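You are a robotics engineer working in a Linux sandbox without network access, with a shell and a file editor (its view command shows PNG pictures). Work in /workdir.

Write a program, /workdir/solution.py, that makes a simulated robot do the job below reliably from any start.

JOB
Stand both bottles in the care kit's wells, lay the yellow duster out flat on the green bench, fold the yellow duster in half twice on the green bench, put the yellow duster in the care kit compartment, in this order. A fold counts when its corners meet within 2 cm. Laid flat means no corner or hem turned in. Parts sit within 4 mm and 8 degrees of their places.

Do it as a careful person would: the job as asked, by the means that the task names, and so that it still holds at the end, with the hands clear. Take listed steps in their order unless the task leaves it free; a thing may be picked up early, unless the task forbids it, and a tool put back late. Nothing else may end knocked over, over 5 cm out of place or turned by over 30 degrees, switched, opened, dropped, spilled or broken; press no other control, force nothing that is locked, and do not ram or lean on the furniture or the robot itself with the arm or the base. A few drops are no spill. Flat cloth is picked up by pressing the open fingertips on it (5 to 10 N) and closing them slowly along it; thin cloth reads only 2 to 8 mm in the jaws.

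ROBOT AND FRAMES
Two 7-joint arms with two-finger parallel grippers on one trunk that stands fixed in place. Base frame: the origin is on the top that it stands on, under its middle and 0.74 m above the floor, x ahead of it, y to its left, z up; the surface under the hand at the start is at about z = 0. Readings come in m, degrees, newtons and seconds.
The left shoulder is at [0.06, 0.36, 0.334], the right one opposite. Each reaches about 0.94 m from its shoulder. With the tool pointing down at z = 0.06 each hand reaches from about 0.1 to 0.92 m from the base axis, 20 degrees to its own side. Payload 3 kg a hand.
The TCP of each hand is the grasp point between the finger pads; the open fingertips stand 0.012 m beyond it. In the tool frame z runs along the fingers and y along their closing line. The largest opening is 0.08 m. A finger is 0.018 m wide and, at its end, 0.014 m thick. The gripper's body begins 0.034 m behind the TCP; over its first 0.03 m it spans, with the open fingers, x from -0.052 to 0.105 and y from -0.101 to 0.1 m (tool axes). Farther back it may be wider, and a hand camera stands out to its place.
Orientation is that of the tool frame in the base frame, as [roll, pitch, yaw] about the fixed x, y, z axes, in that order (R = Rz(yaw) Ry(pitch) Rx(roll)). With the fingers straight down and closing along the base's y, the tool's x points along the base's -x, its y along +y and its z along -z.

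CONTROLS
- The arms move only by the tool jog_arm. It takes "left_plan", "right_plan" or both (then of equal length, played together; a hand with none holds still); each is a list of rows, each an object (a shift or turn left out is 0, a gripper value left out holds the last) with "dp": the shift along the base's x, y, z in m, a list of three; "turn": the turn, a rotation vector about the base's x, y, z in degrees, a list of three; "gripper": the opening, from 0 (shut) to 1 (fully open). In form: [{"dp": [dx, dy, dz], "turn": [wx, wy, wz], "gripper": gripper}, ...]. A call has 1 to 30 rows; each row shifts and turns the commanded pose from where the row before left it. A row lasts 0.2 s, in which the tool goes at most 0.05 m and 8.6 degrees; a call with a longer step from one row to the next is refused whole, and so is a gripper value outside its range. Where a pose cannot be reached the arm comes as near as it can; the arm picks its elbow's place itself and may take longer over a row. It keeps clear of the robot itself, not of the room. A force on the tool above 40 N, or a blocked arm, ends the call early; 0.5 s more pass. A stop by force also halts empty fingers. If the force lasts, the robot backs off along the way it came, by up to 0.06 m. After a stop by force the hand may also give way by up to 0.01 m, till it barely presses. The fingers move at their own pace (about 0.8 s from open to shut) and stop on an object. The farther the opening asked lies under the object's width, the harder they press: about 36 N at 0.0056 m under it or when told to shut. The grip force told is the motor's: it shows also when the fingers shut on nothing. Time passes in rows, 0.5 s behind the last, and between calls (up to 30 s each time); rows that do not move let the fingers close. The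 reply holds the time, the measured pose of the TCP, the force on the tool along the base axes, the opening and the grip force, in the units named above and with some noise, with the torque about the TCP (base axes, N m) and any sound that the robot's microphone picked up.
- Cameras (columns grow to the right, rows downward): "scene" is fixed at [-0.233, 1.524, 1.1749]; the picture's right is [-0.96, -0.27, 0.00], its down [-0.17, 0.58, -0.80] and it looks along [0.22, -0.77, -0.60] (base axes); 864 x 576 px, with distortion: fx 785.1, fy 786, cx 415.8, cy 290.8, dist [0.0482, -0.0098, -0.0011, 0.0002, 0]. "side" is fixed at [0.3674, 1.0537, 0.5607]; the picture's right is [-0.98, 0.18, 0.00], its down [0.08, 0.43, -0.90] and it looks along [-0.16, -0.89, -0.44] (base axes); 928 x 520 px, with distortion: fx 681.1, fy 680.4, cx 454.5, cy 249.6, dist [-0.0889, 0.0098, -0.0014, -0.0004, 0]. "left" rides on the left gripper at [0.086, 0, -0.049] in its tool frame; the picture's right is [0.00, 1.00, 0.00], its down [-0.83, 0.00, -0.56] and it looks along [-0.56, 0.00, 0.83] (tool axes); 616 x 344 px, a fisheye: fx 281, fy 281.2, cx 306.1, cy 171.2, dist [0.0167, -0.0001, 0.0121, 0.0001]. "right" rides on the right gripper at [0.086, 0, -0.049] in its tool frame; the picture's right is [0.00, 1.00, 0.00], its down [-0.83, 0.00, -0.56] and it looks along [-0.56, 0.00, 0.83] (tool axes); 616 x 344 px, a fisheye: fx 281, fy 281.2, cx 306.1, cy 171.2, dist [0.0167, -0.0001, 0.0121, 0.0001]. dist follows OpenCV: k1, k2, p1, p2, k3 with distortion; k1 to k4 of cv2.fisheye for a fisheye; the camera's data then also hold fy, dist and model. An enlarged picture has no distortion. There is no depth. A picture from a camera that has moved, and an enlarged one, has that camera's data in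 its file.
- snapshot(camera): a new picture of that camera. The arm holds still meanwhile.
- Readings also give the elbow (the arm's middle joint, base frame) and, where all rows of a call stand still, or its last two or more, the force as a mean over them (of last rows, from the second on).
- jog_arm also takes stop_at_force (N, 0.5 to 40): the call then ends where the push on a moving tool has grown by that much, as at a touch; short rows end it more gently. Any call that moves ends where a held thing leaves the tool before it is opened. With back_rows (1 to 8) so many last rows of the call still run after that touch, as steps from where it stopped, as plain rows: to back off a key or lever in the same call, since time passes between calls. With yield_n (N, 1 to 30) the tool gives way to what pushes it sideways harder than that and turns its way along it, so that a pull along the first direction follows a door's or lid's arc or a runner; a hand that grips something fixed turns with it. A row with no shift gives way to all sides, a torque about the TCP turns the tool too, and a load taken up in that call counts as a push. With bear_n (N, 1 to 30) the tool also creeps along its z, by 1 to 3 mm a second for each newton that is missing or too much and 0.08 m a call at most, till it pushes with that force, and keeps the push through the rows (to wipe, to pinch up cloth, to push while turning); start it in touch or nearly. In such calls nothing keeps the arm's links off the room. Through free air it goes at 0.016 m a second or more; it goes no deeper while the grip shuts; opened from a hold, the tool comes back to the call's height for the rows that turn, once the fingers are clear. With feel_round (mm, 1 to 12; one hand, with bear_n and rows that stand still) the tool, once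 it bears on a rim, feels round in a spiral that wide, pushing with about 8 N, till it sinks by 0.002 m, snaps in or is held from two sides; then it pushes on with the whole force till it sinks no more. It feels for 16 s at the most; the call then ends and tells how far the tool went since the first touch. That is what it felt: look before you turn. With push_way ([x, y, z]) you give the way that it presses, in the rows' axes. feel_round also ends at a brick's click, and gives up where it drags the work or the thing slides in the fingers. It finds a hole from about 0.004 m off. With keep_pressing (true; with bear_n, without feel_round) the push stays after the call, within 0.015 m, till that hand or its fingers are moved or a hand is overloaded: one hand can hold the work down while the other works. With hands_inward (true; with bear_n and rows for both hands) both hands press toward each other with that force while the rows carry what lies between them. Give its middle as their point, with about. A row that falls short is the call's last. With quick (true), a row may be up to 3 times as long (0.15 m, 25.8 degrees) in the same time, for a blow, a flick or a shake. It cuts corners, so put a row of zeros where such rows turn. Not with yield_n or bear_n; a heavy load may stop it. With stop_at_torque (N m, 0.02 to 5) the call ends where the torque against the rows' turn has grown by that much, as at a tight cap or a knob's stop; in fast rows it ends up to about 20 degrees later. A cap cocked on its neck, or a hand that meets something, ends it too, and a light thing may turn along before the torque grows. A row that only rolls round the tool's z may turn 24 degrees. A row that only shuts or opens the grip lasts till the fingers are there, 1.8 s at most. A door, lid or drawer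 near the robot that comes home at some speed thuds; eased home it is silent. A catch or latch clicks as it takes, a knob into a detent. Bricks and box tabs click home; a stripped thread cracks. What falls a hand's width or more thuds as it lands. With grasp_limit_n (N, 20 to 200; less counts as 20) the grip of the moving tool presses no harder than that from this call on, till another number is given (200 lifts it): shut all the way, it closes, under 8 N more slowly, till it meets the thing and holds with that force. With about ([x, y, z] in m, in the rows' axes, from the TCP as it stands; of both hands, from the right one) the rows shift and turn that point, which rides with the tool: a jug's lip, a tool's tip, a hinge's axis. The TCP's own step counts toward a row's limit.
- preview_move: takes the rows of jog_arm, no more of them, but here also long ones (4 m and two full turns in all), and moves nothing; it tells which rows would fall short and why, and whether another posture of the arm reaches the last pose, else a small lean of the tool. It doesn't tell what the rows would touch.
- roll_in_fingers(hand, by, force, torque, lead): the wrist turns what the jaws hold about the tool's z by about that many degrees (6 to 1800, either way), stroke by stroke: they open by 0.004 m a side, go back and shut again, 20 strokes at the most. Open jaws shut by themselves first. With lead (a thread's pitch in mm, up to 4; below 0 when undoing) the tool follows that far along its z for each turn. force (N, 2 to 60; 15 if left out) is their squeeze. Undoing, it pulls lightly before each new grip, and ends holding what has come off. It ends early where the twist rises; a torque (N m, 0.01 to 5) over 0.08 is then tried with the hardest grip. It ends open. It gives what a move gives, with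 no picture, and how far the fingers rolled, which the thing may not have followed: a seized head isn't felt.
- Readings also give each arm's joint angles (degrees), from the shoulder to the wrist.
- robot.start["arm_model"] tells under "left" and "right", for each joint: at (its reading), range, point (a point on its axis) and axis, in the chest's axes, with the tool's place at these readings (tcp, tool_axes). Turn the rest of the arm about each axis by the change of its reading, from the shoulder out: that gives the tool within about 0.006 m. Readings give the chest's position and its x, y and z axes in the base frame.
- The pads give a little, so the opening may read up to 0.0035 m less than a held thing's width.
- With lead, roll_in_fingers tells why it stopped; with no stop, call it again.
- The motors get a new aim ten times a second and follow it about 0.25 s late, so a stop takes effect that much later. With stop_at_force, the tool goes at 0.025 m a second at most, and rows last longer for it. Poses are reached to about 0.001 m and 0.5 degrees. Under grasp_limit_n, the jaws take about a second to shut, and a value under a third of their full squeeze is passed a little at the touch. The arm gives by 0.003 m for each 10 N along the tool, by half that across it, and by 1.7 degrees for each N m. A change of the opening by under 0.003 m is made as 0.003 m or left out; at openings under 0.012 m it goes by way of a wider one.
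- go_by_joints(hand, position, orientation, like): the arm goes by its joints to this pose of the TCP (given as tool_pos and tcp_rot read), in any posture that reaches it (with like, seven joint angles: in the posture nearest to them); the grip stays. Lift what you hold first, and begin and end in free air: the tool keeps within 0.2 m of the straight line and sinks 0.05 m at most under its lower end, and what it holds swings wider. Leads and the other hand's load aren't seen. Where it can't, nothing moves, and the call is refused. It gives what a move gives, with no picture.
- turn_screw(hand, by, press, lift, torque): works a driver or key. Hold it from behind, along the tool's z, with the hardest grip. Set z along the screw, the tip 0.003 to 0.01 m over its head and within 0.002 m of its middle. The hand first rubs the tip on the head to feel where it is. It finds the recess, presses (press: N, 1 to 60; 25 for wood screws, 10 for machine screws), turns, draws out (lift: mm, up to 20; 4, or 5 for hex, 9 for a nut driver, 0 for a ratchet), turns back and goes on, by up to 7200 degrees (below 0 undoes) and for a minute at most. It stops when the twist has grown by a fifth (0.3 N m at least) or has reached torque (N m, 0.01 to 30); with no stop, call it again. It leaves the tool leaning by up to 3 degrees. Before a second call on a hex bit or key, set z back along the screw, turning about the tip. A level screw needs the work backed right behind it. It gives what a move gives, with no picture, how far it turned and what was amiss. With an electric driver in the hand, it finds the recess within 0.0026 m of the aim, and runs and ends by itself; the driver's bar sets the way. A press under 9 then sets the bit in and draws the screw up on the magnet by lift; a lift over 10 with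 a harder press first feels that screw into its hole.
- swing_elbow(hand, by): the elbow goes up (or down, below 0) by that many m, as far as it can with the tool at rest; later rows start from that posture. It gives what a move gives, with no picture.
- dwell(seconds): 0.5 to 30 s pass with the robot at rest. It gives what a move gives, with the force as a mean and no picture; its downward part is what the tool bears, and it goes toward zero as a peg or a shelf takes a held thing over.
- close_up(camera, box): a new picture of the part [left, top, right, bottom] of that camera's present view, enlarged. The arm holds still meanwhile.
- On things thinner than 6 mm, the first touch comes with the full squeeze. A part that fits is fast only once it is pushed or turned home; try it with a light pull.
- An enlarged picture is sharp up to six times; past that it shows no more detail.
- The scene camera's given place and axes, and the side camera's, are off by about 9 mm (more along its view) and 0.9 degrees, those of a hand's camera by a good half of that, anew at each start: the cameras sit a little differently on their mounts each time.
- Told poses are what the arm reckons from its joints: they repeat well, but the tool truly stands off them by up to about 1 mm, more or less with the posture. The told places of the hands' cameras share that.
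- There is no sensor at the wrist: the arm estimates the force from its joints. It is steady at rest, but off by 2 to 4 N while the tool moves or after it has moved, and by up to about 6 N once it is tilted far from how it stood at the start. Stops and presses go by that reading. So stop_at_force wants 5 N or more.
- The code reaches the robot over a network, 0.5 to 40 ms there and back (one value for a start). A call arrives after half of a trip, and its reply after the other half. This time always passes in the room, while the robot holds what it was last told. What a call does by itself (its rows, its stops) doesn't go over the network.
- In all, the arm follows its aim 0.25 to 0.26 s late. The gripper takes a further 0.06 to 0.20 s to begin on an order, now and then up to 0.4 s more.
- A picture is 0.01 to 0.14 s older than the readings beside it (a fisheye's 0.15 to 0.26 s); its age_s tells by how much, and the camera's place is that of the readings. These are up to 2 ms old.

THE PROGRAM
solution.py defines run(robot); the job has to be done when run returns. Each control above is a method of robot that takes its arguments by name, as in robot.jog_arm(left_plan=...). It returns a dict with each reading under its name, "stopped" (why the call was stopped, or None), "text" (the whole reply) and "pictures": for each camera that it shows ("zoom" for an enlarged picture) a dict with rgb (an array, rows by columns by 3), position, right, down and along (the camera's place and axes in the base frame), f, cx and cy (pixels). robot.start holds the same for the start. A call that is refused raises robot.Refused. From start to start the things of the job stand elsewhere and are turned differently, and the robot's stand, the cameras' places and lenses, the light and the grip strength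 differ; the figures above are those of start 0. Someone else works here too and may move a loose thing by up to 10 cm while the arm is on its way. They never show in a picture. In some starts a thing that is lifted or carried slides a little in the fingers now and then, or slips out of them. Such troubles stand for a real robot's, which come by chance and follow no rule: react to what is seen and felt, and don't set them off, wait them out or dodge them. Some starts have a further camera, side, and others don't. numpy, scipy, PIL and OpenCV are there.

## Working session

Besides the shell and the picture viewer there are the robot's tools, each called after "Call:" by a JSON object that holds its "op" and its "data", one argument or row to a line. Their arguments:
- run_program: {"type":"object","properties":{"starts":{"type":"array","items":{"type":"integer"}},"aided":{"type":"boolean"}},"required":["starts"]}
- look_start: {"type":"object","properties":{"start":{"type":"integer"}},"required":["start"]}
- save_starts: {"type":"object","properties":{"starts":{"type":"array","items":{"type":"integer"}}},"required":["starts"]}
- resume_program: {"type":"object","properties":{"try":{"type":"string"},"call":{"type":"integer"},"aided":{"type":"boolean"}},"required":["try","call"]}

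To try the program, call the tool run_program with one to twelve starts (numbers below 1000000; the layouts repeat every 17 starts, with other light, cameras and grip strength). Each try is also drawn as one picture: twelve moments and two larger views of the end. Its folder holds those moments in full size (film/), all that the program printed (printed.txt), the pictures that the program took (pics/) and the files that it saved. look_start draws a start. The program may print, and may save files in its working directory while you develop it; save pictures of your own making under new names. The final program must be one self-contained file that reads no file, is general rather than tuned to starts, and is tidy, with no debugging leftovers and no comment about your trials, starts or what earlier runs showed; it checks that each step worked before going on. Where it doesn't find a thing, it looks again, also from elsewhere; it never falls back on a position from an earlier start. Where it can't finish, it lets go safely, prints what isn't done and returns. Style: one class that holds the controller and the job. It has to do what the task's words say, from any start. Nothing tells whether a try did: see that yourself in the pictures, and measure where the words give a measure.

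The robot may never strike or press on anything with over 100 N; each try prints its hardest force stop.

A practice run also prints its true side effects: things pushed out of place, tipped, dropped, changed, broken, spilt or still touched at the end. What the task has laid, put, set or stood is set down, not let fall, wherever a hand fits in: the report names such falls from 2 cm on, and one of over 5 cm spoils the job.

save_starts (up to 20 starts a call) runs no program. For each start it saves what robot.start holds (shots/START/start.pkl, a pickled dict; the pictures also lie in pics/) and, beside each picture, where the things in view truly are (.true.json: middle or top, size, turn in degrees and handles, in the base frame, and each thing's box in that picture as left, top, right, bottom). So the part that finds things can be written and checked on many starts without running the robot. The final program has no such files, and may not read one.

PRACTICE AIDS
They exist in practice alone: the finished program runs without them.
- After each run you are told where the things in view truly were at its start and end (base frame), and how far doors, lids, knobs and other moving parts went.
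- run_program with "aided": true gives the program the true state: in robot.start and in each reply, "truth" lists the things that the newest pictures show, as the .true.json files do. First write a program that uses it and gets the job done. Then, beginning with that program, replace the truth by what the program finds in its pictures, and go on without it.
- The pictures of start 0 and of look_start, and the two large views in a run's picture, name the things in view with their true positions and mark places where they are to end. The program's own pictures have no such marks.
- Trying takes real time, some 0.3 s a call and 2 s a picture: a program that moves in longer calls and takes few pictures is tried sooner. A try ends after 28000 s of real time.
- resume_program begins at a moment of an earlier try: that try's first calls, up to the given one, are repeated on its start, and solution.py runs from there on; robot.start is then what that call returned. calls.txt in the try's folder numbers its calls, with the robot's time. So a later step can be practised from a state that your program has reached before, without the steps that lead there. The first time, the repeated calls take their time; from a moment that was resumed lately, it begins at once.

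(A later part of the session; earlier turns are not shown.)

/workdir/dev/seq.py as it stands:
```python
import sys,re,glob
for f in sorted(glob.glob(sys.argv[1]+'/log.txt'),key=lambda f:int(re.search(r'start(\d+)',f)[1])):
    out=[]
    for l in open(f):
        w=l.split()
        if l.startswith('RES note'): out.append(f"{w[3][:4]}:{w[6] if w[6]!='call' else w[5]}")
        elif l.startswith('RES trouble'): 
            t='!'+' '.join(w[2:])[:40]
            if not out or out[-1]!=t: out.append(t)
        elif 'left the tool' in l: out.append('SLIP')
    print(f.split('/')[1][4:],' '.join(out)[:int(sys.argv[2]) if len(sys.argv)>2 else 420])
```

```bash
cd /workdir && python3 dev/seq.py 'runs/073_start*' 900; for s in 102 103 104 105 106 107 108 109 110 111; do echo "== $s"; grep -E "RESULT|overhang|entry|slide|draw|Trouble|lift" runs/073_start$s/log.txt | cut -c1-140 | head -24; done
```

```text
start100 hang:0.19 hem:0.33 hem:0.42 hem:0.61 hang:0.9 tips:0.35 corn:0.51 corn:0.67 fold:1.0 F1:1.0 fold:1.0 F1:0.95 tug:0.95 fold:1.0 F1:0.5 fold:0.5 F2:0.27 F2:0.27 F2:0.26 F2:0.26 F2:0.26 F2:0.26 F2:0.26 hang:0.26 hang:0.25
start101 hang:0.16 hem:0.3 hang:0.36 hang:0.35 tips:0.31 hem:0.47 corn:0.48 corn:0.57 tug:0.9 tug:0.95 corn:0.94 fold:0.96 F1:0.5 fold:0.5 F2:0.26 F2:0.26 F2:0.26 F2:0.27 F2:0.27 drag:0.27 F2:0.27 drag:0.27 F2:0.27 drag:0.27 F2:0.27 drag:0.27 F2:0.27 drag:0.27 F2:0.27 drag:0.27 F2:0.27 drag:0.27 F2:0.27 drag:0.27 F2:0.27 hang:0.27
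start102 hang:0.15 hang:0.27 hem:0.3 SLIP hang:0.29 hang:0.39 hang:0.31 hem:0.47 hang:0.46 SLIP hem:0.46 hang:0.45 tips:0.37 hem:0.5 fold:0.97 F1:0.5 fold:0.5 F2:0.25 F2:0.26 F2:0.25 F2:0.26 F2:0.26 F2:0.26 F2:0.25 hang:0.25 tips:0.33
start103 SLIP hang:0.18 hem:0.31 hem:0.36 SLIP hem:0.42 fram:0.74 fram:0.75 fram:0.76 hem:0.76 wipe:0.9 wipe:0.9 fram:0.9 wipe:0.79 tug:0.81 corn:0.81 wipe:0.78 fram:0.78 wipe:0.91 tug:0.93 tug:0.94
start104 hang:0.18 hang:0.42 corn:0.38 hem:0.31 hang:0.28 corn:0.42 corn:0.81 wipe:0.95 tug:0.93 fold:1.0 F1:0.52 fold:0.52 F2:0.23 F2:0.27 F2:0.26 slid:0.26 F2:0.27 drag:0.27 F2:0.27 hang:0.27 !the duster is not to be seen !the care kit is not to be seen
start105 hang:0.16 hem:0.28 corn:0.45 wipe:0.77 wipe:0.76 corn:0.72 wipe:0.91 tug:0.93 fold:1.0 F1:0.53 fold:0.53 F2:0.28 F2:0.28 F2:0.28 F2:0.28 F2:0.28 F2:0.28 F2:0.28 hang:0.28 hang:0.19 hem:0.29 hem:0.33 hang:0.32
start106 hang:0.17 corn:0.33 corn:0.64 tug:0.93 wipe:0.97 fold:0.98 F1:0.53 fold:0.53 F2:0.27 F2:0.26 F2:0.27 F2:0.27 F2:0.26 F2:0.26 F2:0.26 hang:0.26 hang:0.23 hem:0.27 hem:0.28 hem:0.44 corn:0.69 fold:1.0 F1:0.52 fold:0.52 F2:0.27 F2:0.26 F2:0.26 slid:0.26 F2:0.27 drag:0.27 F2:0.23 slid:0.23 F2:0.23
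start107 hang:0.15 corn:0.41 SLIP hang:0.4 hem:0.33 hem:0.37 hang:0.37 hem:0.46 corn:0.66 tug:0.95 fold:1.0 F1:0.52 fold:0.52 F2:0.27 F2:0.27 F2:0.26 F2:0.26 F2:0.26 F2:0.26 F2:0.26 hang:0.26 hang:0.17
start108 hang:0.17 hang:0.27 tips:0.38 corn:0.44 corn:0.71 wipe:0.9 tug:0.91 corn:0.96 fold:0.96 F1:0.51 fold:0.51 F2:0.28 F2:0.27 F2:0.26 F2:0.27 F2:0.27 F2:0.27 F2:0.26 hang:0.26 hang:0.19 hang:0.27 tips:0.28 hang:0.18 hem:0.27 SLIP
start109 hang:0.16 corn:0.34 hem:0.53 hem:0.78 tug:0.89 tug:0.9 wipe:0.93 corn:0.93 hang:0.33 hem:0.31 hang:0.29 hang:0.32 tips:0.4 hem:0.58 tug:0.96 fold:0.98 F1:0.97 wipe:0.97 fold:0.98 F1:0.51 fold:0.51 F2:0.24 F2:0.24 F2:0.25 slid:0.25 F2:0.25 drag:0.25 F2:0.28
start110 hang:0.18 hang:0.29 tips:0.39 corn:0.47 tug:0.89 tug:0.9 corn:0.95 tug:0.9 wipe:0.92 tug:0.94 fold:1.0 F1:0.53 fold:0.53 F2:0.27 F2:0.27 F2:0.25 drag:0.25 F2:0.15 hang:0.15 hang:0.24 hang:0.28 tips:0.32 hem:0.52 wipe:0.76 tug:0.76 corn:0.73 fold:0.99 F1:0.51 fold:0.51 F2:0.26 F2:0.26 F2:0.26 F2:0.26 F2:0.26
start111 SLIP hang:0.18 hang:0.29 hem:0.37 hang:0.31 hang:0.33 hang:0.3 hang:0.26 tips:0.32 hang:0.28 hang:0.33 hang:0.31 hang:0.27 tips:0.31 hang:0.26 hem:0.42 corn:0.63 wipe:0.79 wipe:0.8
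== 102
RES RESULT F1  d01 d23 d12 d30 d02 d13 [314. 319.  10.  26. 304. 329.] [0.161 0.329] 0.94
RES RESULT F2  d01 d23 d12 d30 d02 d13 [ 57. 159.  11. 125.  47. 166.] [0.158 0.164] 0.95
RES RESULT F2  d01 d23 d12 d30 d02 d13 [ 16. 153.  12. 158.  25. 160.] [0.163 0.163] 0.93
RES RESULT F2  d01 d23 d12 d30 d02 d13 [  9. 159.  11. 170.  18. 166.] [0.163 0.163] 0.93
RES RESULT F2  d01 d23 d12 d30 d02 d13 [  8. 156.  12. 166.  18. 163.] [0.164 0.164] 0.94
RES RESULT F2  d01 d23 d12 d30 d02 d13 [ 10. 157.  10. 169.  19. 162.] [0.162 0.164] 0.93
RES RESULT F2  d01 d23 d12 d30 d02 d13 [ 10. 132.  11. 138.  19. 133.] [0.163 0.164] 0.94
RES RESULT F2  d01 d23 d12 d30 d02 d13 [ 10. 146.  11. 153.  19. 148.] [0.162 0.164] 0.93
== 103
== 104
RES RESULT F1  d01 d23 d12 d30 d02 d13 [  4.  13. 316. 310. 319. 307.] [0.162 0.322] 0.97
RES RESULT F2  d01 d23 d12 d30 d02 d13 [ 6. 13. 71. 64. 72. 62.] [0.142 0.174] 0.9
RES RESULT F2  d01 d23 d12 d30 d02 d13 [18.  4. 14. 12. 11. 11.] [0.165 0.165] 0.94
RES RESULT F2  d01 d23 d12 d30 d02 d13 [13.  5. 12. 12. 12.  9.] [0.164 0.165] 0.94
RES overhang 0.38 0.487
RES entry 3.3 [ 0.26  -0.417]
RES note 16 slide 7 0.283 0.26 call 266 rt 1445
RES RESULT F2  d01 d23 d12 d30 d02 d13 [14.  4. 12. 11. 11. 10.] [0.164 0.165] 0.95
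RES overhang 0.13 0.227
RES RESULT F2  d01 d23 d12 d30 d02 d13 [16.  6. 17. 35. 30. 23.] [0.167 0.184] 0.87
== 105
RES RESULT F1  d01 d23 d12 d30 d02 d13 [314. 315.   4.   5. 317. 312.] [0.163 0.322] 0.97
RES RESULT F2  d01 d23 d12 d30 d02 d13 [ 85. 128.   4.  45.  89. 124.] [0.171 0.176] 0.91
RES RESULT F2  d01 d23 d12 d30 d02 d13 [ 29. 111.   4.  85.  33. 109.] [0.17  0.175] 0.92
RES RESULT F2  d01 d23 d12 d30 d02 d13 [ 26. 110.   4.  86.  29. 108.] [0.169 0.174] 0.93
RES RESULT F2  d01 d23 d12 d30 d02 d13 [ 28. 109.   3.  84.  31. 107.] [0.17  0.173] 0.92
RES RESULT F2  d01 d23 d12 d30 d02 d13 [ 25. 108.   3.  86.  28. 106.] [0.17  0.174] 0.92
RES RESULT F2  d01 d23 d12 d30 d02 d13 [ 26. 108.   3.  85.  29. 105.] [0.17  0.173] 0.92
RES RESULT F2  d01 d23 d12 d30 d02 d13 [ 24. 107.   3.  86.  27. 105.] [0.169 0.172] 0.93
== 106
RES RESULT F1  d01 d23 d12 d30 d02 d13 [316. 317.  27.  15. 331. 301.] [0.163 0.33 ] 0.94
RES RESULT F2  d01 d23 d12 d30 d02 d13 [65. 50. 23. 15. 62. 50.] [0.163 0.173] 0.91
RES RESULT F2  d01 d23 d12 d30 d02 d13 [55. 48. 20. 15. 59. 41.] [0.163 0.174] 0.88
RES RESULT F2  d01 d23 d12 d30 d02 d13 [54. 48. 19. 14. 59. 40.] [0.163 0.174] 0.89
RES RESULT F2  d01 d23 d12 d30 d02 d13 [52. 47. 19. 14. 58. 39.] [0.159 0.173] 0.91
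RES RESULT F2  d01 d23 d12 d30 d02 d13 [53. 48. 20. 14. 57. 40.] [0.156 0.174] 0.86
RES RESULT F2  d01 d23 d12 d30 d02 d13 [54. 47. 21. 13. 57. 41.] [0.157 0.172] 0.83
RES RESULT F2  d01 d23 d12 d30 d02 d13 [50. 47. 20. 13. 56. 37.] [0.157 0.173] 0.83
RES RESULT F1  d01 d23 d12 d30 d02 d13 [  7.   5. 314. 317. 318. 313.] [0.161 0.321] 0.97
RES RESULT F2  d01 d23 d12 d30 d02 d13 [ 7.  9. 91. 93. 94. 90.] [0.159 0.164] 0.96
RES RESULT F2  d01 d23 d12 d30 d02 d13 [ 7. 16. 31. 43. 32. 40.] [0.16 0.16] 0.97
RES RESULT F2  d01 d23 d12 d30 d02 d13 [ 6. 17. 11. 13.  6.  9.] [0.162 0.164] 0.94
RES overhang 0.353 0.44
RES entry 9.8 [ 0.201 -0.469]
RES note 28 slide 7 0.276 0.26 call 446 rt 2510
RES RESULT F2  d01 d23 d12 d30 d02 d13 [ 5. 16. 10. 13.  5.  9.] [0.161 0.167] 0.94
RES overhang 0.146 0.254
RES RESULT F2  d01 d23 d12 d30 d02 d13 [ 7. 17.  8. 17.  2. 10.] [0.166 0.168] 0.79
RES overhang -0.084 0.007
RES note 32 slide 3 0.246 0.23 call 471 rt 2669
RES RESULT F2  d01 d23 d12 d30 d02 d13 [ 9. 18.  9. 25. 10. 16.] [0.163 0.169] 0.84
== 107
RES RESULT F1  d01 d23 d12 d30 d02 d13 [ 23.   9. 311. 314. 321. 304.] [0.161 0.323] 0.97
RES RESULT F2  d01 d23 d12 d30 d02 d13 [ 23.  97.  52. 146.  65. 136.] [0.162 0.172] 0.93
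RES RESULT F2  d01 d23 d12 d30 d02 d13 [ 10. 109.   8. 112.   4. 112.] [0.161 0.169] 0.94
RES RESULT F2  d01 d23 d12 d30 d02 d13 [ 10. 118.   5. 117.   5. 119.] [0.162 0.169] 0.94
RES RESULT F2  d01 d23 d12 d30 d02 d13 [10. 31.  5. 32.  5. 32.] [0.162 0.171] 0.93
RES RESULT F2  d01 d23 d12 d30 d02 d13 [10. 27.  5. 27.  5. 26.] [0.161 0.17 ] 0.93
RES RESULT F2  d01 d23 d12 d30 d02 d13 [ 9. 23.  4. 25.  5. 22.] [0.161 0.171] 0.92
RES RESULT F2  d01 d23 d12 d30 d02 d13 [10. 21.  3. 24.  8. 20.] [0.161 0.166] 0.93
== 108
RES RESULT F1  d01 d23 d12 d30 d02 d13 [315. 318.   6.   4. 321. 312.] [0.162 0.321] 0.96
RES RESULT F2  d01 d23 d12 d30 d02 d13 [85. 90.  5.  4. 90. 85.] [0.165 0.172] 0.93
RES RESULT F2  d01 d23 d12 d30 d02 d13 [13. 30.  6. 20. 14. 25.] [0.16  0.168] 0.96
RES RESULT F2  d01 d23 d12 d30 d02 d13 [12. 29.  7. 21. 11. 24.] [0.161 0.166] 0.96
RES RESULT F2  d01 d23 d12 d30 d02 d13 [12. 26.  6. 21. 10. 22.] [0.161 0.166] 0.96
RES RESULT F2  d01 d23 d12 d30 d02 d13 [11. 26.  6. 21.  8. 23.] [0.163 0.166] 0.95
RES RESULT F2  d01 d23 d12 d30 d02 d13 [12. 26.  6. 22.  9. 23.] [0.163 0.165] 0.95
RES RESULT F2  d01 d23 d12 d30 d02 d13 [12. 25.  6. 21. 10. 21.] [0.162 0.164] 0.95
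== 109
RES RESULT F1  d01 d23 d12 d30 d02 d13 [306. 308. 310. 291. 437. 421.] [0.315 0.318] 0.96
RES RESULT F1  d01 d23 d12 d30 d02 d13 [313. 315.  10.   3. 315. 313.] [0.163 0.323] 0.96
RES RESULT F2  d01 d23 d12 d30 d02 d13 [57. 71. 10. 16. 61. 67.] [0.144 0.176] 0.9
RES RESULT F2  d01 d23 d12 d30 d02 d13 [14. 19.  7. 13. 18. 20.] [0.148 0.165] 0.95
RES RESULT F2  d01 d23 d12 d30 d02 d13 [ 6. 16.  7. 14. 12. 16.] [0.162 0.163] 0.92
RES overhang 0.176 0.27
RES entry 8.1 [ 0.262 -0.373]
RES note 25 slide 7 0.268 0.25 call 452 rt 2662
RES RESULT F2  d01 d23 d12 d30 d02 d13 [ 9. 16.  6. 12. 13. 16.] [0.161 0.164] 0.92
RES overhang 0.119 0.201
RES RESULT F2  d01 d23 d12 d30 d02 d13 [32. 27.  4. 14. 35. 23.] [0.168 0.18 ] 0.93
== 110
RES RESULT F1  d01 d23 d12 d30 d02 d13 [  8.   5. 317. 316. 318. 315.] [0.161 0.322] 0.97
RES RESULT F2  d01 d23 d12 d30 d02 d13 [32.  5. 82. 60. 61. 82.] [0.159 0.161] 0.98
RES RESULT F2  d01 d23 d12 d30 d02 d13 [15.  5. 20. 12. 12. 23.] [0.159 0.161] 0.98
RES RESULT F2  d01 d23 d12 d30 d02 d13 [12.  5. 12.  8.  9. 14.] [0.16  0.161] 0.95
RES overhang 0.287 0.389
RES entry 86.2 [ 0.3   -0.507]
RES RESULT F2  d01 d23 d12 d30 d02 d13 [32. 28. 58. 25. 30. 39.] [0.147 0.148] 0.73
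RES RESULT F1  d01 d23 d12 d30 d02 d13 [ 25.   8. 314. 318. 313. 319.] [0.16  0.318] 0.94
RES RESULT F2  d01 d23 d12 d30 d02 d13 [25. 10. 84. 79. 85. 81.] [0.165 0.168] 0.91
RES RESULT F2  d01 d23 d12 d30 d02 d13 [25. 12. 83. 78. 84. 80.] [0.163 0.164] 0.93
RES RESULT F2  d01 d23 d12 d30 d02 d13 [25. 11. 77. 71. 77. 73.] [0.163 0.164] 0.93
RES RESULT F2  d01 d23 d12 d30 d02 d13 [25. 10. 73. 68. 73. 71.] [0.163 0.163] 0.86
RES RESULT F2  d01 d23 d12 d30 d02 d13 [25.  9. 74. 68. 73. 72.] [0.161 0.164] 0.72
== 111
```

```bash
cd /workdir && cat src/00_head.py src/50_duster.py src/60_cloth.py
```

```text
"""Stows two bottles in a care kit, then spreads, folds and stows a duster.

A hand pose is the array [x, y, z, yaw, pitch, roll, opening]: the TCP in m, the turn about the
vertical (0: jaws close along y, camera toward the robot), the degrees by which the wrist leans
away from the camera (pitch) and along the closing line (roll), and the jaws' opening in m.
"""
import itertools

import cv2
import numpy as np
from scipy.optimize import least_squares
from scipy.sparse.csgraph import dijkstra
from scipy.spatial.transform import Rotation

LEFT, RIGHT = 'left', 'right'
HANDS = (LEFT, RIGHT)
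OTHER = {LEFT: RIGHT, RIGHT: LEFT}
SIDE = {LEFT: 1.0, RIGHT: -1.0}
SQUARE = np.array([[1, 1], [-1, 1], [-1, -1], [1, -1]])
FULL_OPENING = 0.08
FINGERS_DOWN = Rotation.from_euler('y', 180, degrees=True)
CAMERA_MOUNT = np.array([0.086, 0.0, -0.049])
CAMERA_AXES = np.array([[0, 1, 0], [-0.827, 0, -0.562], [-0.562, 0, 0.827]])

# Balls (tool x, y, z, radius) that enclose the two fingers, the gripper, its camera and the wrist.
HAND_BALLS = np.array([
    [0, 0, -0.004, 0.014], [0, 0, -0.004, 0.014], [0, -0.07, -0.066, 0.036], [0, -0.025, -0.066, 0.036],
    [0, 0.025, -0.066, 0.036], [0, 0.07, -0.066, 0.036], [0.088, 0, -0.052, 0.022],
    [0.05, 0, -0.08, 0.025], [-0.035, 0, -0.07, 0.028], [0, -0.04, -0.13, 0.052],
    [0, 0.04, -0.13, 0.052], [0, 0, -0.19, 0.058], [0, 0, -0.255, 0.05]])
UPPER_ARM, FOREARM, WRIST_OFFSET, HAND_LENGTH = 0.327, 0.393, 0.088, 0.2104
FOREARM_KINK, SPAN_RANGE = 0.215, (0.245, 0.68)
LINK_RADII = (0.08, 0.085, 0.075, 0.07, 0.075, 0.085, 0.085)
JOINT_LIMITS = ((-160, -95, -60, 10, -130, 5, -204), (160, 95, 60, 171, 130, 175, 115))
ELBOW = len(HAND_BALLS) + 5
LEANS = np.array(list(itertools.product((-30.0, -20.0, -10.0, 0.0, 10.0, 20.0, 32.0, 45.0), (-18.0, 0.0, 18.0))))
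MAST_BALLS = np.array([[0, 0, z, 0.06] for z in np.arange(0.03, 0.9, 0.08)])
BASE_BALLS = np.array([[0, 0, -0.28, 0.085], [0, 0, -0.2, 0.075], [0, 0, -0.11, 0.085], [0, 0, 0, 0.11]])

MAP_ORIGIN, MAP_SHAPE, MAP_CELL = np.array([-0.1, -0.8]), (450, 800), 0.002
CLUTTER_HEIGHT, HANDLE_HEIGHT = 0.12, 0.063
TRAVEL_HEIGHT, SWING_DISTANCE, SMOOTH, STEADY, WORST_COST = 0.1, 0.15, 0.03, 100.0, 14.0

# The kit's own frame has its origin in the kit's middle and x toward the wells.
KIT_HALF, KIT_TOP, KIT_FLOOR = np.array([0.135, 0.105]), 0.03, 0.005
COMPARTMENT_MIDDLE, COMPARTMENT_HALF = np.array([-0.0315, 0.0]), np.array([0.098, 0.1])
CAP_RADIUS, CAP_HEIGHT, SHOULDER_HEIGHT = 0.01, 0.018, 0.012
BOTTLES = {
    'yellow oil bottle': dict(radius=0.015, height=0.098, label=(0.029, 0.0635), well=(0.1, -0.048), white=False),
    'white polish bottle': dict(radius=0.02, height=0.113, label=(0.0425, 0.0765), well=(0.1, 0.047), white=True)}

DUSTER, LAYER, TWILL, FINGER_HALF = 0.3, 0.0023, 0.0095, 0.009
PINCH, HEM_INSET, BEAK = 0.044, 0.012, 0.028
END_PINCH, END_GRIP, END_TILT = 0.06, 0.056, 1.6
FLAP_SHORT = 0.084
# Stops of the hands with a hanging duster: how far short of their goal, and how high the fingertips are.
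SHAKE = ((0.18, 0.33), (0.02, 0.33))
LANDING = ((0.283, 0.28), (0.213, 0.25), (0.143, 0.2), (0.088, 0.145), (0.053, 0.095), (0.023, 0.055), (-0.014, 0.024))
# What the jaws read with a pleat of so many layers between them.
ANY_LAYERS, ONE_LAYER = (0.0009, 1.0), (0.0009, 0.0034)


class Trouble(Exception):
    """A step could not be done."""

    # ------------------------------------------------------------------ seeing the duster

    def see_duster(self):
        """The duster's outline as seen from above; looks again, also from elsewhere, if it isn't seen whole."""
        targets = [self.duster_place, self.duster_place, (0.38, 0.3), (0.38, -0.1), self.kit[:2], (0.3, 0.1)]
        for attempt in range(8):
            target = np.array(targets[attempt % len(targets)])
            hand = LEFT if target[1] > -0.08 else RIGHT
            view = self.look_at(hand, raised(target, 0.0), 0.46 + 0.03 * min(attempt, 2), 0, 310 + 16 * min(attempt, 2))
            mask = self.cloth_mask(view, 0.001)
            if not mask.any():
                continue
            outline = max(cv2.findContours(mask, cv2.RETR_EXTERNAL, cv2.CHAIN_APPROX_NONE)[0], key=len)
            outline = MAP_ORIGIN + 0.001 * outline[:, 0, ::-1]
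            self.duster_place = middle = (outline.min(axis=0) + outline.max(axis=0)) / 2
            beyond = outline + 0.006 * (outline - middle) / np.linalg.norm(outline - middle, axis=1, keepdims=True)
            if sampled(view, view['smooth'], raised(beyond, 0.0))[:, 3].min() > 0.5:
                self.map_bench([view])
                self.duster = self.described(view, outline)
                return self.duster
            targets.insert(attempt + 1, middle)
        raise Trouble('the duster is not to be seen')

    @staticmethod
    def described(view, outline):
        """Area, middle and convex corners of an outline, which runs anticlockwise with points 2 mm apart."""
        area = cv2.contourArea(outline.astype(np.float32), True)
        outline = outline if area > 0 else outline[::-1]
        outline = np.mean([np.roll(outline, shift, axis=0) for shift in (-1, 0, 1)], axis=0)
        length = np.cumsum(np.linalg.norm(outline - np.roll(outline, 1, axis=0), axis=1))
        steps = np.arange(0, length[-1], 0.002)
        outline = np.column_stack([np.interp(steps, length, column, period=length[-1]) for column in outline.T])
        count = len(outline)
        before, after = (np.roll(outline, shift, axis=0) - outline for shift in (8, -8))
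        angles = (np.degrees(np.arctan2(*before.T[::-1]) - np.arctan2(*after.T[::-1]))) % 360
        inward = unit(np.roll(outline, -3, axis=0) - np.roll(outline, 3, axis=0))[:, None, ::-1] * [-1, 1]
        bands = sampled(view, np.log(view['smooth'][..., :2].clip(0.02)).mean(axis=2),
                        raised(outline[:, None] + inward * np.array([[2, 3, 4, 12, 15, 18]]).T / 1000, 0.002))
        rounding = np.abs(bands[:, :3].mean(axis=1) - bands[:, 3:].mean(axis=1))
        corners = []
        for index in np.flatnonzero((angles < 135) & (angles <= np.min(
                [np.roll(angles, shift) for shift in range(-7, 8)], axis=0))):
            lines, runs, shades = [], [], []
            for way in (1, -1):
                points = outline[(index + way * np.arange(3, count // 2)) % count]
                run = 8
                while run < min(len(points), 160):
                    off = (points[:run] - points[0]) @ across(unit(points[run] - points[0]))
                    bend = unit(points[run] - points[run - 5]) @ unit(points[run - 5] - points[max(run - 25, 0)])
                    if np.abs(off).max() > 0.002 + 0.00008 * run or bend < 0.8:
                        break
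                    run += 1
                near = points[:int(np.clip(run - 3, 6, 25))]
                direction = np.linalg.svd(near - near.mean(axis=0))[2][0]
                lines.append((near.mean(axis=0), direction * np.sign(direction @ (near[-1] - near[0]))))
                runs.append(points[max(run - 3, 0)])
                shades.append([rounding[(index + way * np.arange(6, end)) % count].mean() for end in (22, run)])
            (first, along), (second, back) = lines
            angle = (bearing(back) - bearing(along)) % 360
            point = outline[index]
            if 30 < angle < 150:
                point = first + along * ((second - first) @ across(back)) / (along @ across(back))
            blunt = np.linalg.norm(outline - point, axis=1).min()
            near, whole = np.transpose(shades)
            corners.append(dict(tip=outline[index], point=point if blunt < 0.012 else outline[index], blunt=blunt,
                                merit=-0.9 * np.log(near.sum() + 0.003) - 0.04 * abs(angle - 90) - 1.5,
                                hems=-0.55 * np.log(whole + 0.003) - 200 * blunt - 0.7, sides=(along, back), ends=runs,
                                runs=np.linalg.norm(np.array(runs) - point, axis=1)))
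        shading = np.linalg.norm(blurred(view['smooth'][..., :3], 0.5) - blurred(view['smooth'][..., :3], 2.5), axis=2)
        view['shading'] = (shading / np.linalg.norm(view['smooth'][..., :3], axis=2).clip(0.05)).astype(np.float32)
        frame = cv2.boxPoints(cv2.minAreaRect(outline.astype(np.float32))).astype(float)
        frame = frame if cv2.contourArea(frame.astype(np.float32), True) > 0 else frame[::-1]
        size = np.sort(np.linalg.norm(frame[:2] - frame[1:3], axis=1))
        quad = []
        for point, before, after in zip(frame, np.roll(frame, 1, axis=0), np.roll(frame, -1, axis=0)):
            sides = unit(np.array([before, after]) - point)
            local = (outline - point) @ sides.T
            bands = [local[(np.abs(local[:, 1 - axis] - 0.035) < 0.02) & (local[:, axis] < 0.04), axis] for axis in (0, 1)]
            quad.append(point + np.array([np.median(band) if len(band) else 0.04 for band in bands]) @ sides)
        missing = np.linalg.norm(outline[:, None] - quad, axis=2).min(axis=0)
        return dict(outline=outline, missing=missing, quad=np.array(quad), area=abs(area) / DUSTER ** 2, corners=corners, view=view, frame=frame, size=size,
                    fill=abs(area) / size.prod(), middle=frame.mean(axis=0))

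    @staticmethod
    def shading_at(duster, points):
        return sampled(duster['view'], duster['view']['shading'], raised(points, 0.002))

    @staticmethod
    def curling_corners(duster):
        """The two corners on the diagonal that crosses the twill's ribs, which are the ones that curl."""
        count, cell, view = 320, 0.0005, duster['view']
        weave = top_view(view, np.log(view['rgb'][..., :2].mean(axis=2) + 4), duster['middle'] - count * cell / 2,
                         (count, count), cell, 0.002)
        power = np.abs(np.fft.fft2((weave - blurred(weave, 8)) * np.outer(*[np.hanning(count)] * 2))) ** 2
        waves = grid(*[np.fft.fftfreq(count, cell)] * 2)
        ribs = np.abs(np.linalg.norm(waves, axis=1) * TWILL - 1) < 0.2
        return max((duster['quad'][first::2] for first in (0, 1)), key=lambda pair: power.ravel()[
            ribs & (np.abs(unit(waves) @ unit(pair[1] - pair[0])) > 0.98)].max())

    # ------------------------------------------------------------------ handling the duster

    def off_kit(self, points):
        """How far points on the bench are from the kit."""
        return np.linalg.norm(np.maximum(np.abs(turned(points - self.kit[:2], -self.kit[2])) - KIT_HALF, 0), axis=-1)

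    def ground_room(self, points):
        """How far points on the bench are from anything that stands on it."""
        cells = np.clip(np.rint((points - MAP_ORIGIN) / MAP_CELL).astype(int), 0, np.array(MAP_SHAPE) - 1)
        return np.minimum(self.room[cells[..., 0], cells[..., 1]], self.off_kit(points))

    def place_for(self, size, wish):
        """The middle of a free patch of bench of this size (along x and y), as little beside the wished one as can be."""
        middles = grid([wish[0]], np.arange(-0.1, 0.3, 0.01))
        patch = grid(*(np.linspace(-length / 2, length / 2, 12) for length in size))
        room = self.ground_room(middles[:, None] + patch).min(axis=1)
        return middles[np.argmin(np.linalg.norm(middles - wish, axis=1) + 5 * np.maximum(0.06 - room, 0))]

    def touch_height(self, pose):
        """The TCP's height when the fingertips touch the bare bench, or the kit's floor."""
        inside = np.all(np.abs(turned(pose[:2] - self.kit[:2], -self.kit[2])) < KIT_HALF)
        return 0.012 * np.cos(np.radians(pose[4])) + 0.007 * abs(np.sin(np.radians(pose[4]))) + KIT_FLOOR * inside

    def above(self, poses, height):
        """These poses with the fingertips at a height over the ground."""
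        return {hand: changed(pose, z=self.touch_height(pose) + height) for hand, pose in poses.items()}

    def holds_cloth(self, hand):
        return self.aim[hand][6] < 0.01 and self.state[hand + '_opening'] > 0.0008

    def press(self, poses, clear, depth):
        """Lowers each hand from a clear height till it meets the cloth, and presses it in by depth."""
        self.move(self.above(poses, clear))
        near, floor = self.above(poses, min(clear, 0.008)), self.above(poses, min(0.0003, 0.0028 - depth))
        for hand in poses:
            self.move({hand: near[hand], 'step': 0.005}, {hand: floor[hand], 'step': 0.002}, stop_at_force=7)
        log('touch', {h: round(self.measured(h)[2] - self.touch_height(poses[h]), 4) for h in poses})
        pressed = {hand: changed(pose, z=max(self.measured(hand)[2] - depth, pose[2])) for hand, pose in floor.items()}
        self.move(pressed)
        return pressed

    def work_jaws(self, poses, inward, openings):
        """Takes pressed jaws through openings; the finger on the inward side, if there is one, stays in place.

        Without one the hands still creep a little, so that the robot doesn't wait for the jaws at each opening.
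        """
        slides = {hand: 0.05 * heading(pose[3] + 90) if inward is None else inward / 2 for hand, pose in poses.items()}
        self.move(*({hand: changed(pose, pose[:2] + slides[hand] * (pose[6] - opening), opening=opening)
                     for hand, pose in poses.items() for opening in [openings[hand][stage]]}
                    for stage in range(len(next(iter(openings.values()))))), {'rows': 4})

    def pinch(self, poses, clear, inward=None, readings=None, depth=0.0025):
        """Presses the open fingertips on the cloth and closes them. Returns whether all hands then hold cloth.

        A hand whose jaws read outside their range of readings wipes its pleat out and tries a wider or narrower one.
        """
        hands, readings = list(poses), dict(zip(poses, readings or [ANY_LAYERS] * 2))
        for attempt in range(3):
            pressed = self.press(poses, clear, depth)
            self.pinch_width.update({hand: pose[6] for hand, pose in poses.items()})
            openings = {hand: [*np.linspace(pose[6], 0.013, 5), 0.0] for hand, pose in poses.items()}
            self.work_jaws(pressed, inward, {hand: stages[1:] for hand, stages in openings.items()})
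            for _ in range(3):
                self.move({hand: changed(self.aim[hand], z=self.aim[hand][2] + 0.002, opening=0.0) for hand in poses
                           if self.state['stopped'] or (self.state[hand + '_finger_force'] < 12
                                                        and self.state[hand + '_opening'] > 0.004)}, {'rows': 3})
            log('RES pinch', attempt, {h: (self.state[h + '_opening'], self.state[h + '_finger_force'], poses[h][[0, 1, 3, 4, 6]]) for h in poses})
            lack = {hand: np.sign(np.clip(reading, *readings[hand]) - reading)
                    for hand in poses for reading in [self.state[hand + '_opening']]}
            poses = {hand: changed(pose, opening=min(pose[6] + 0.007 * lack[hand], FULL_OPENING))
                     for hand, pose in poses.items() if lack[hand]}
            if attempt == 2 or not poses:
< truncated lines 237-277 >
...SIDE[hand] * wider) for hand in HANDS},
                  step=0.003, stop_at_force=6)
        apart = np.linalg.norm(self.aim[LEFT][:2] - self.aim[RIGHT][:2]) - 0.004
        log('RES stretch', round(np.linalg.norm(line), 3), round(apart, 3), self.state['left_wrist_force'], self.state['right_wrist_force'])
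        return self.leaned({hand: [changed(leg[hand], xy=(leg[LEFT][:2] + leg[RIGHT][:2] + SIDE[hand] * apart * unit(line)) / 2)
                                   for leg in legs] for hand in HANDS}, SMOOTH)

    # ------------------------------------------------------------------ laying the duster flat

    @staticmethod
    def tip_spot(duster, tip):
        """A pinch across a tip of the outline: its pose, by how much its yaw may differ, and what the jaws may read."""
        outline = duster['outline']
        inward = unit(outline[np.linalg.norm(outline - tip, axis=1) < 0.05].mean(axis=0) - tip)
        return pose_of(tip + 0.018 * inward, 0.014, bearing(inward), opening=0.05), 35, ANY_LAYERS

    @staticmethod
    def corner_spot(point, along, inward, readings=ANY_LAYERS):
        """A pinch in a corner, for carrying the hem that runs along from it."""
        return pose_of(point + (HEM_INSET + PINCH / 2) * inward + (FINGER_HALF + 0.001) * along, 0.014,
                       bearing(inward) - 90, opening=PINCH), 0, readings

    def hang_out(self, spot):
        """Lifts the duster by one spot and trails it out along y, which brings a corner to its far end.

        Returns where the spot has come to lie, or None.
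        """
        pose, play, _ = spot
        middle = self.place_for((0.16, 0.44), (0.4, 0.12))
        ends = [middle + 0.2 * forward for forward in np.array([[0, -1], [0, 1]])]
        paths = [self.path_to(end, unit(end - middle), self.glide(0.4, 0.5) + [(0.03, 0.05), (0, 0.012)]) for end in ends]
        ways = [(20 * np.maximum(0.1 - self.off_kit(path[0][:2]), 0), self.carry_tracks([pose], 0, path, None), [play])
                for path in paths]
        cost, index, legs = self.plan_tracks(ways)
        if cost > WORST_COST or not self.travel(legs[1]):
            return None
        self.note('hang', legs[0], cost)
        if self.pinch(legs[0], 0.03) and self.move(*shut(legs[1:])):
            self.duster_place = middle
        self.drop_cloth()
        return ends[index]

    def spread(self, spots, inward, what, over=False):
        """Lifts the duster by two spots, stretches it between the hands and trails it out along x.

        For a hem, inward is the direction from it into the cloth, and over turns the duster onto its other face.
        Returns whether it was tried.
        """
        poses, plays, readings = zip(*spots)
        line = poses[0][:2] - poses[1][:2]
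        if inward is None:
            widest, ahead, stops = 0.39, 0.09, self.glide(0.2, 0.27) + [(0.02, 0.03), (0, 0.012)]
        else:
            widest, ahead, stops = 0.285, 0.05 - HEM_INSET, [*SHAKE, *LANDING, (0, 0.005)]
        apart = np.clip(widest, np.linalg.norm(line), np.linalg.norm(line) + 0.05)
        ways, courses = [], []
        for angle, side, shift in itertools.product((0, 25, -25, 180, 155, 205), (90, -90), (0.035, 0, -0.035, -0.07)):
            turn, forward = wrapped(angle + side - bearing(line)), heading(angle)
            if abs(turn) < 120 and abs(shift - 0.03 * forward[0]) < 0.07 and (inward is None or (turned(inward, turn) @ forward > 0) == over):
                middle = self.place_for((0.24, apart + 0.02), (0.39 + 0.01 * forward[0] + shift, 0.02))
                path = self.path_to(middle + ahead * forward, forward, stops)
                ways.append((abs(turn) / 90 + 30 * abs(shift) + 6 * abs(forward[1]), self.carry_tracks(poses, turn, path, apart), plays))
                courses.append((middle, forward))
        cost, index, legs = self.plan_tracks(ways)
        log('  option', what, round(cost, 2), courses[index])
        if cost > WORST_COST or not self.travel(legs[1]):
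            return False
        self.note(what, legs[0], cost)
        if self.pinch(legs[0], 0.012, readings=readings) and self.move(*shut(legs[1:5])):
            self.duster_place, self.laid = courses[index]
            legs = self.stretched(shut(legs[4:]), widest + 0.03)
            if inward is None:
                self.move(*legs[1:-1], {'rows': 1}, {**self.above(legs[-1], stops[-1][1]), 'step': 0.008}, step=0.035)
            elif self.shake_out(legs[:2]) and self.land(legs[2:]) and not over:
                self.work_jaws(self.press(legs[-1], 0.005, 0.002), -self.laid,
                               {hand: np.linspace(0, self.pinch_width[hand] + 0.002, 4)[1:] for hand in HANDS})
        self.drop_cloth()
        return True

    def shake_out(self, legs):
        """Swings the hanging duster between two legs, so that turned hems and corners fly open."""
        self.shakes = getattr(self, 'shakes', self.robot.id) + 1
        log('RES shake', self.shakes % 3)
        if self.shakes % 3 == 0:
            return self.move(legs[0])
        return self.move(legs[0]) and self.move(*legs[::-1] * 3, {'rows': 10}, step=0.081, quick=True)

    def land(self, legs):
        """Lays the hanging duster down briskly, so that its hem flies back and doesn't turn under."""
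        clock = self.state['clock']
        ok = (self.move({**legs[0], 'step': 0.04}, {'rows': 1}, *legs[1:-1], step=0.1, quick=True)
                and self.move({**self.above(legs[-1], 0.005), 'step': 0.008}))
        log('RES land', ok, round(self.state['clock'] - clock, 1), [self.state[h + '_opening'] for h in HANDS])
        return ok

    def tug(self, duster, second):
        """Presses the fingertips on the most pleated hem, or on the one opposite, and draws it outward.

        Returns whether it was tried.
        """
        hems = [np.roll(duster['quad'], -index, axis=0) for index in range(4)]
        depths = np.array([np.linalg.norm(hem[2:].mean(axis=0) - hem[:2].mean(axis=0)) for hem in hems])
        shares = grid(np.linspace(0.05, 0.95, 30), np.linspace(0.04, 0.4, 90))
        pleats = [np.mean(self.shading_at(duster, hem[0] + shares @ (hem[[1, 3]] - hem[0])) ** 2) for hem in hems]
        index = (np.argmax(pleats * np.exp(-depths / 0.006)) + 2 * second) % 4
        along = unit(hems[index][1] - hems[index][0])
        outward, way = -across(along), max(depths.max(), DUSTER) - depths[index] + 0.035
        tracks = [np.array([pose_of(corner + 0.04 * side * along + (gone - 0.008) * outward, 0.014, bearing(outward), opening=0.05)
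                            for gone in (0, way)]) for corner, side in zip(hems[index], (1, -1))]
        cost, _, legs = self.plan_tracks([(0, tracks, [0, 0])], STEADY)
        log('  option tug', round(cost, 2), depths, np.array(pleats) * 1e4, way)
        if cost > 3 * WORST_COST or not self.travel(self.above(legs[0], 0.04)):
            return False
        self.note('tug', legs[0], cost)
        self.tugged = duster['area']
        pressed = self.press(legs[0], 0.01, 0.0012)
        self.move({hand: changed(pose, z=pressed[hand][2]) for hand, pose in legs[1].items()}, {'rows': 1}, step=0.015)
        self.drop_cloth()
        return True

    def hem_options(self, duster):
        """(merit, two spots, direction into the cloth) of the hems by which the duster can be lifted.

        A merit is the log odds of having the duster's own hem and corners there, rather than folds.
        """
        options, outline, spread_out = [], duster['outline'], duster['area'] > 0.72
        layers = ANY_LAYERS if spread_out else ONE_LAYER

        def merit_of(corner, side):
            patch = corner['point'] + grid(*[np.arange(0.007, 0.06, 0.001)] * 2) @ np.array(corner['sides'])
            return corner['merit'] + corner['hems'][side] - spread_out * np.percentile(self.shading_at(duster, patch), 97) / 0.03

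        def whole(along):
            return np.clip((np.ptp(duster['quad'] @ along) - np.ptp(duster['quad'] @ across(along))) / 0.02, -0.8, 0.8)

        for corner, side in itertools.product(duster['corners'], (0, 1)):
            along = unit(corner['ends'][side] - corner['point'])
            inward = across(along) * (1, -1)[side]
            offsets = outline - corner['point']
            reach = np.where(np.abs(offsets @ inward) < 0.025 + 0.12 * offsets @ along, offsets @ along, 0)
            end, length = outline[np.argmax(reach)], reach.max()
            if corner['runs'][side] < 0.07 or not 0.22 < length < 0.335:
                continue
            spot, merit = self.corner_spot(corner['point'], along, corner['sides'][1 - side], layers), merit_of(corner, side)
            mate = min(duster['corners'], key=lambda other: np.linalg.norm(other['point'] - end))
            if np.linalg.norm(mate['point'] - end) < 0.03 and merit_of(mate, 1 - side) > -0.5 and length > 0.27:
                options.append((1.5 + (merit + merit_of(mate, 1 - side)) / 2 + spread_out * whole(along),
                                [spot, self.corner_spot(mate['point'], -along, mate['sides'][side], layers)], inward, 'corners'))
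            elif not spread_out or merit > 0:
                options.append((merit - 9 * abs(length - 0.29) - spread_out, [spot, self.tip_spot(duster, end)], inward, 'hem'))
        if spread_out:
            options += [(1.5 - duster['missing'][[index, index - 1]].sum() / 0.02, *self.frame_hem(duster, index), 'frame')
                        for index in range(4)]
        return options

    def frame_hem(self, duster, index):
        """The two spots of the hem that ends at this corner of a spread duster, and the direction into the cloth."""
        frame, outline = duster['frame'][[index - 1, index]], duster['outline']
        along = unit(frame[1] - frame[0])
        nearest = [outline[np.argmin(np.linalg.norm(outline - point, axis=1))] for point in frame]
        return [self.corner_spot(point, way * along, across(along)) for point, way in zip(nearest, (1, -1))], across(along)

    def turn_out(self, anchor, forward):
        """Flips a hem or corner that lies turned back: one fingertip holds the cloth, the other pushes forward."""
        openings = np.linspace(0.008, FULL_OPENING, 10)
        track = np.array([pose_of(anchor + forward * opening / 2, 0.018, bearing(forward) - 90, opening=opening)
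                          for opening in openings[[0, -1]]])
        cost, _, legs = self.plan_tracks([(0, [track], [0])], STEADY)
        log('RES wipe', round(cost, 1), anchor, forward)
        if cost < 2 * WORST_COST and self.travel(self.above(legs[0], 0.04)):
            (hand, pose), = self.press(legs[0], 0.018, 0.002).items()
            self.move(*({hand: tipped(changed(pose, pose[:2] + forward * (opening - openings[0]) / 2, opening=opening), forward,
                                      -np.degrees(0.0008 / (opening + 0.014)))} for opening in openings), {'rows': 2})
            self.move({hand: changed(self.aim[hand], z=TRAVEL_HEIGHT)})

    def is_flat(self, duster):
        """Whether the outline is a full square with four sharp corners."""
        log('flat?', duster['size'], round(duster['fill'], 3), duster['missing'])
        return (duster['size'][0] > 0.28 and np.ptp(duster['size']) < 0.012 and duster['fill'] > 0.945
                and duster['missing'].max() < 0.008)

    def touch_up(self, duster, tried):
        """Mends a nearly flat duster by a means that isn't yet in the list of those tried. Returns whether there was one.

        A turned corner is wiped out; if it lies underneath, the duster is turned over; a pleat is tugged out.
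        """
        if duster['area'] < 0.68 or duster['fill'] < 0.84:
            return False
        turned_in = [index for index in np.argsort(-duster['missing']) if duster['missing'][index] >= 0.008]
        for index in turned_in:
            corner, outward = duster['quad'][index], unit(duster['quad'][index] - duster['middle'])
            way = tuple(np.sign(turned(outward, 20)))
            if duster['missing'][index] < 0.035 and way not in tried:
                tried.append(way)
                self.note('wipe')
                self.turn_out(corner - (2 * duster['missing'][index] + 0.03) * outward, outward)
                return True
        if 0 and turned_in and duster['missing'].max() < 0.02 and duster['size'][0] > 0.25 and 'over' not in tried:
            hems = sorted((turned_in[0], (turned_in[0] + 1) % 4), key=lambda hem: abs(self.frame_hem(duster, hem)[1][1]))
            tried[:] = ['over']
            return any(self.spread(*self.frame_hem(duster, hem), 'flip', True) for hem in hems)
        if duster['missing'].max() < 0.011 and 'over' not in tried and tried.count('tug') < 2:
            tried.append('tug')
            return self.tug(duster, tried.count('tug') == 2 and duster['area'] < self.tugged + 0.02)
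        return False

    def lay_flat(self):
        """Lifts the duster and trails it out, by ever better spots, till it lies flat.

        Hung by any spot it shows a corner, hung by that the opposite one, and spread by both a hem.
        """
        best, stalled, hangs, tried, held = 0.0, 0, 0, [], np.array([0.4, -0.5])
        for _ in range(80):
            duster = self.see_duster()
            if self.is_flat(duster):
                return duster
            if self.touch_up(duster, tried):
                continue
            tried = []
            best, stalled = (duster['area'], 0) if duster['area'] > min(best + 0.05, 0.8) else (best, stalled + 1)
            outline = duster['outline'][::2]
            apart = np.linalg.norm(outline[:, None] - outline, axis=2)
            tips = [self.tip_spot(duster, outline[index]) for index in np.unravel_index(np.argmax(apart), apart.shape)]
            options = [option for option in self.hem_options(duster) if option[0] > stalled - 0.3 or duster['area'] > 0.8]
            options = sorted(options, key=lambda option: self.chance.normal(-option[0], 0.25))[:4]
            if hangs and apart.max() > 0.365 - 0.02 * hangs:
                options.append((0, tips, None, 'tips'))
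            log('  merits', stalled, [(round(o[0], 1), o[3]) for o in options], np.round([c['merit'] for c in duster['corners']], 1))
            if stalled < 4 and any(self.spread(*option[1:]) for option in options):
                hangs = 0
                continue
            corners = sorted(duster['corners'], key=lambda corner: -corner['merit'])
            spots = [self.tip_spot(duster, corner['tip']) for corner in corners if corner['merit'] > 0.8 and min(corner['runs']) > 0.03]
            spots = (spots + sorted(tips, key=lambda spot: -np.linalg.norm(spot[0][:2] - held))) * (hangs < 4)
            ends = map(self.hang_out, spots + [self.tip_spot(duster, point) for point in self.chance.choice(outline, 6)])
            held = next((end for end in ends if end is not None), held)
            best, hangs = 0.0, hangs % 4 + 1
        raise Trouble('the duster does not lie flat')
```

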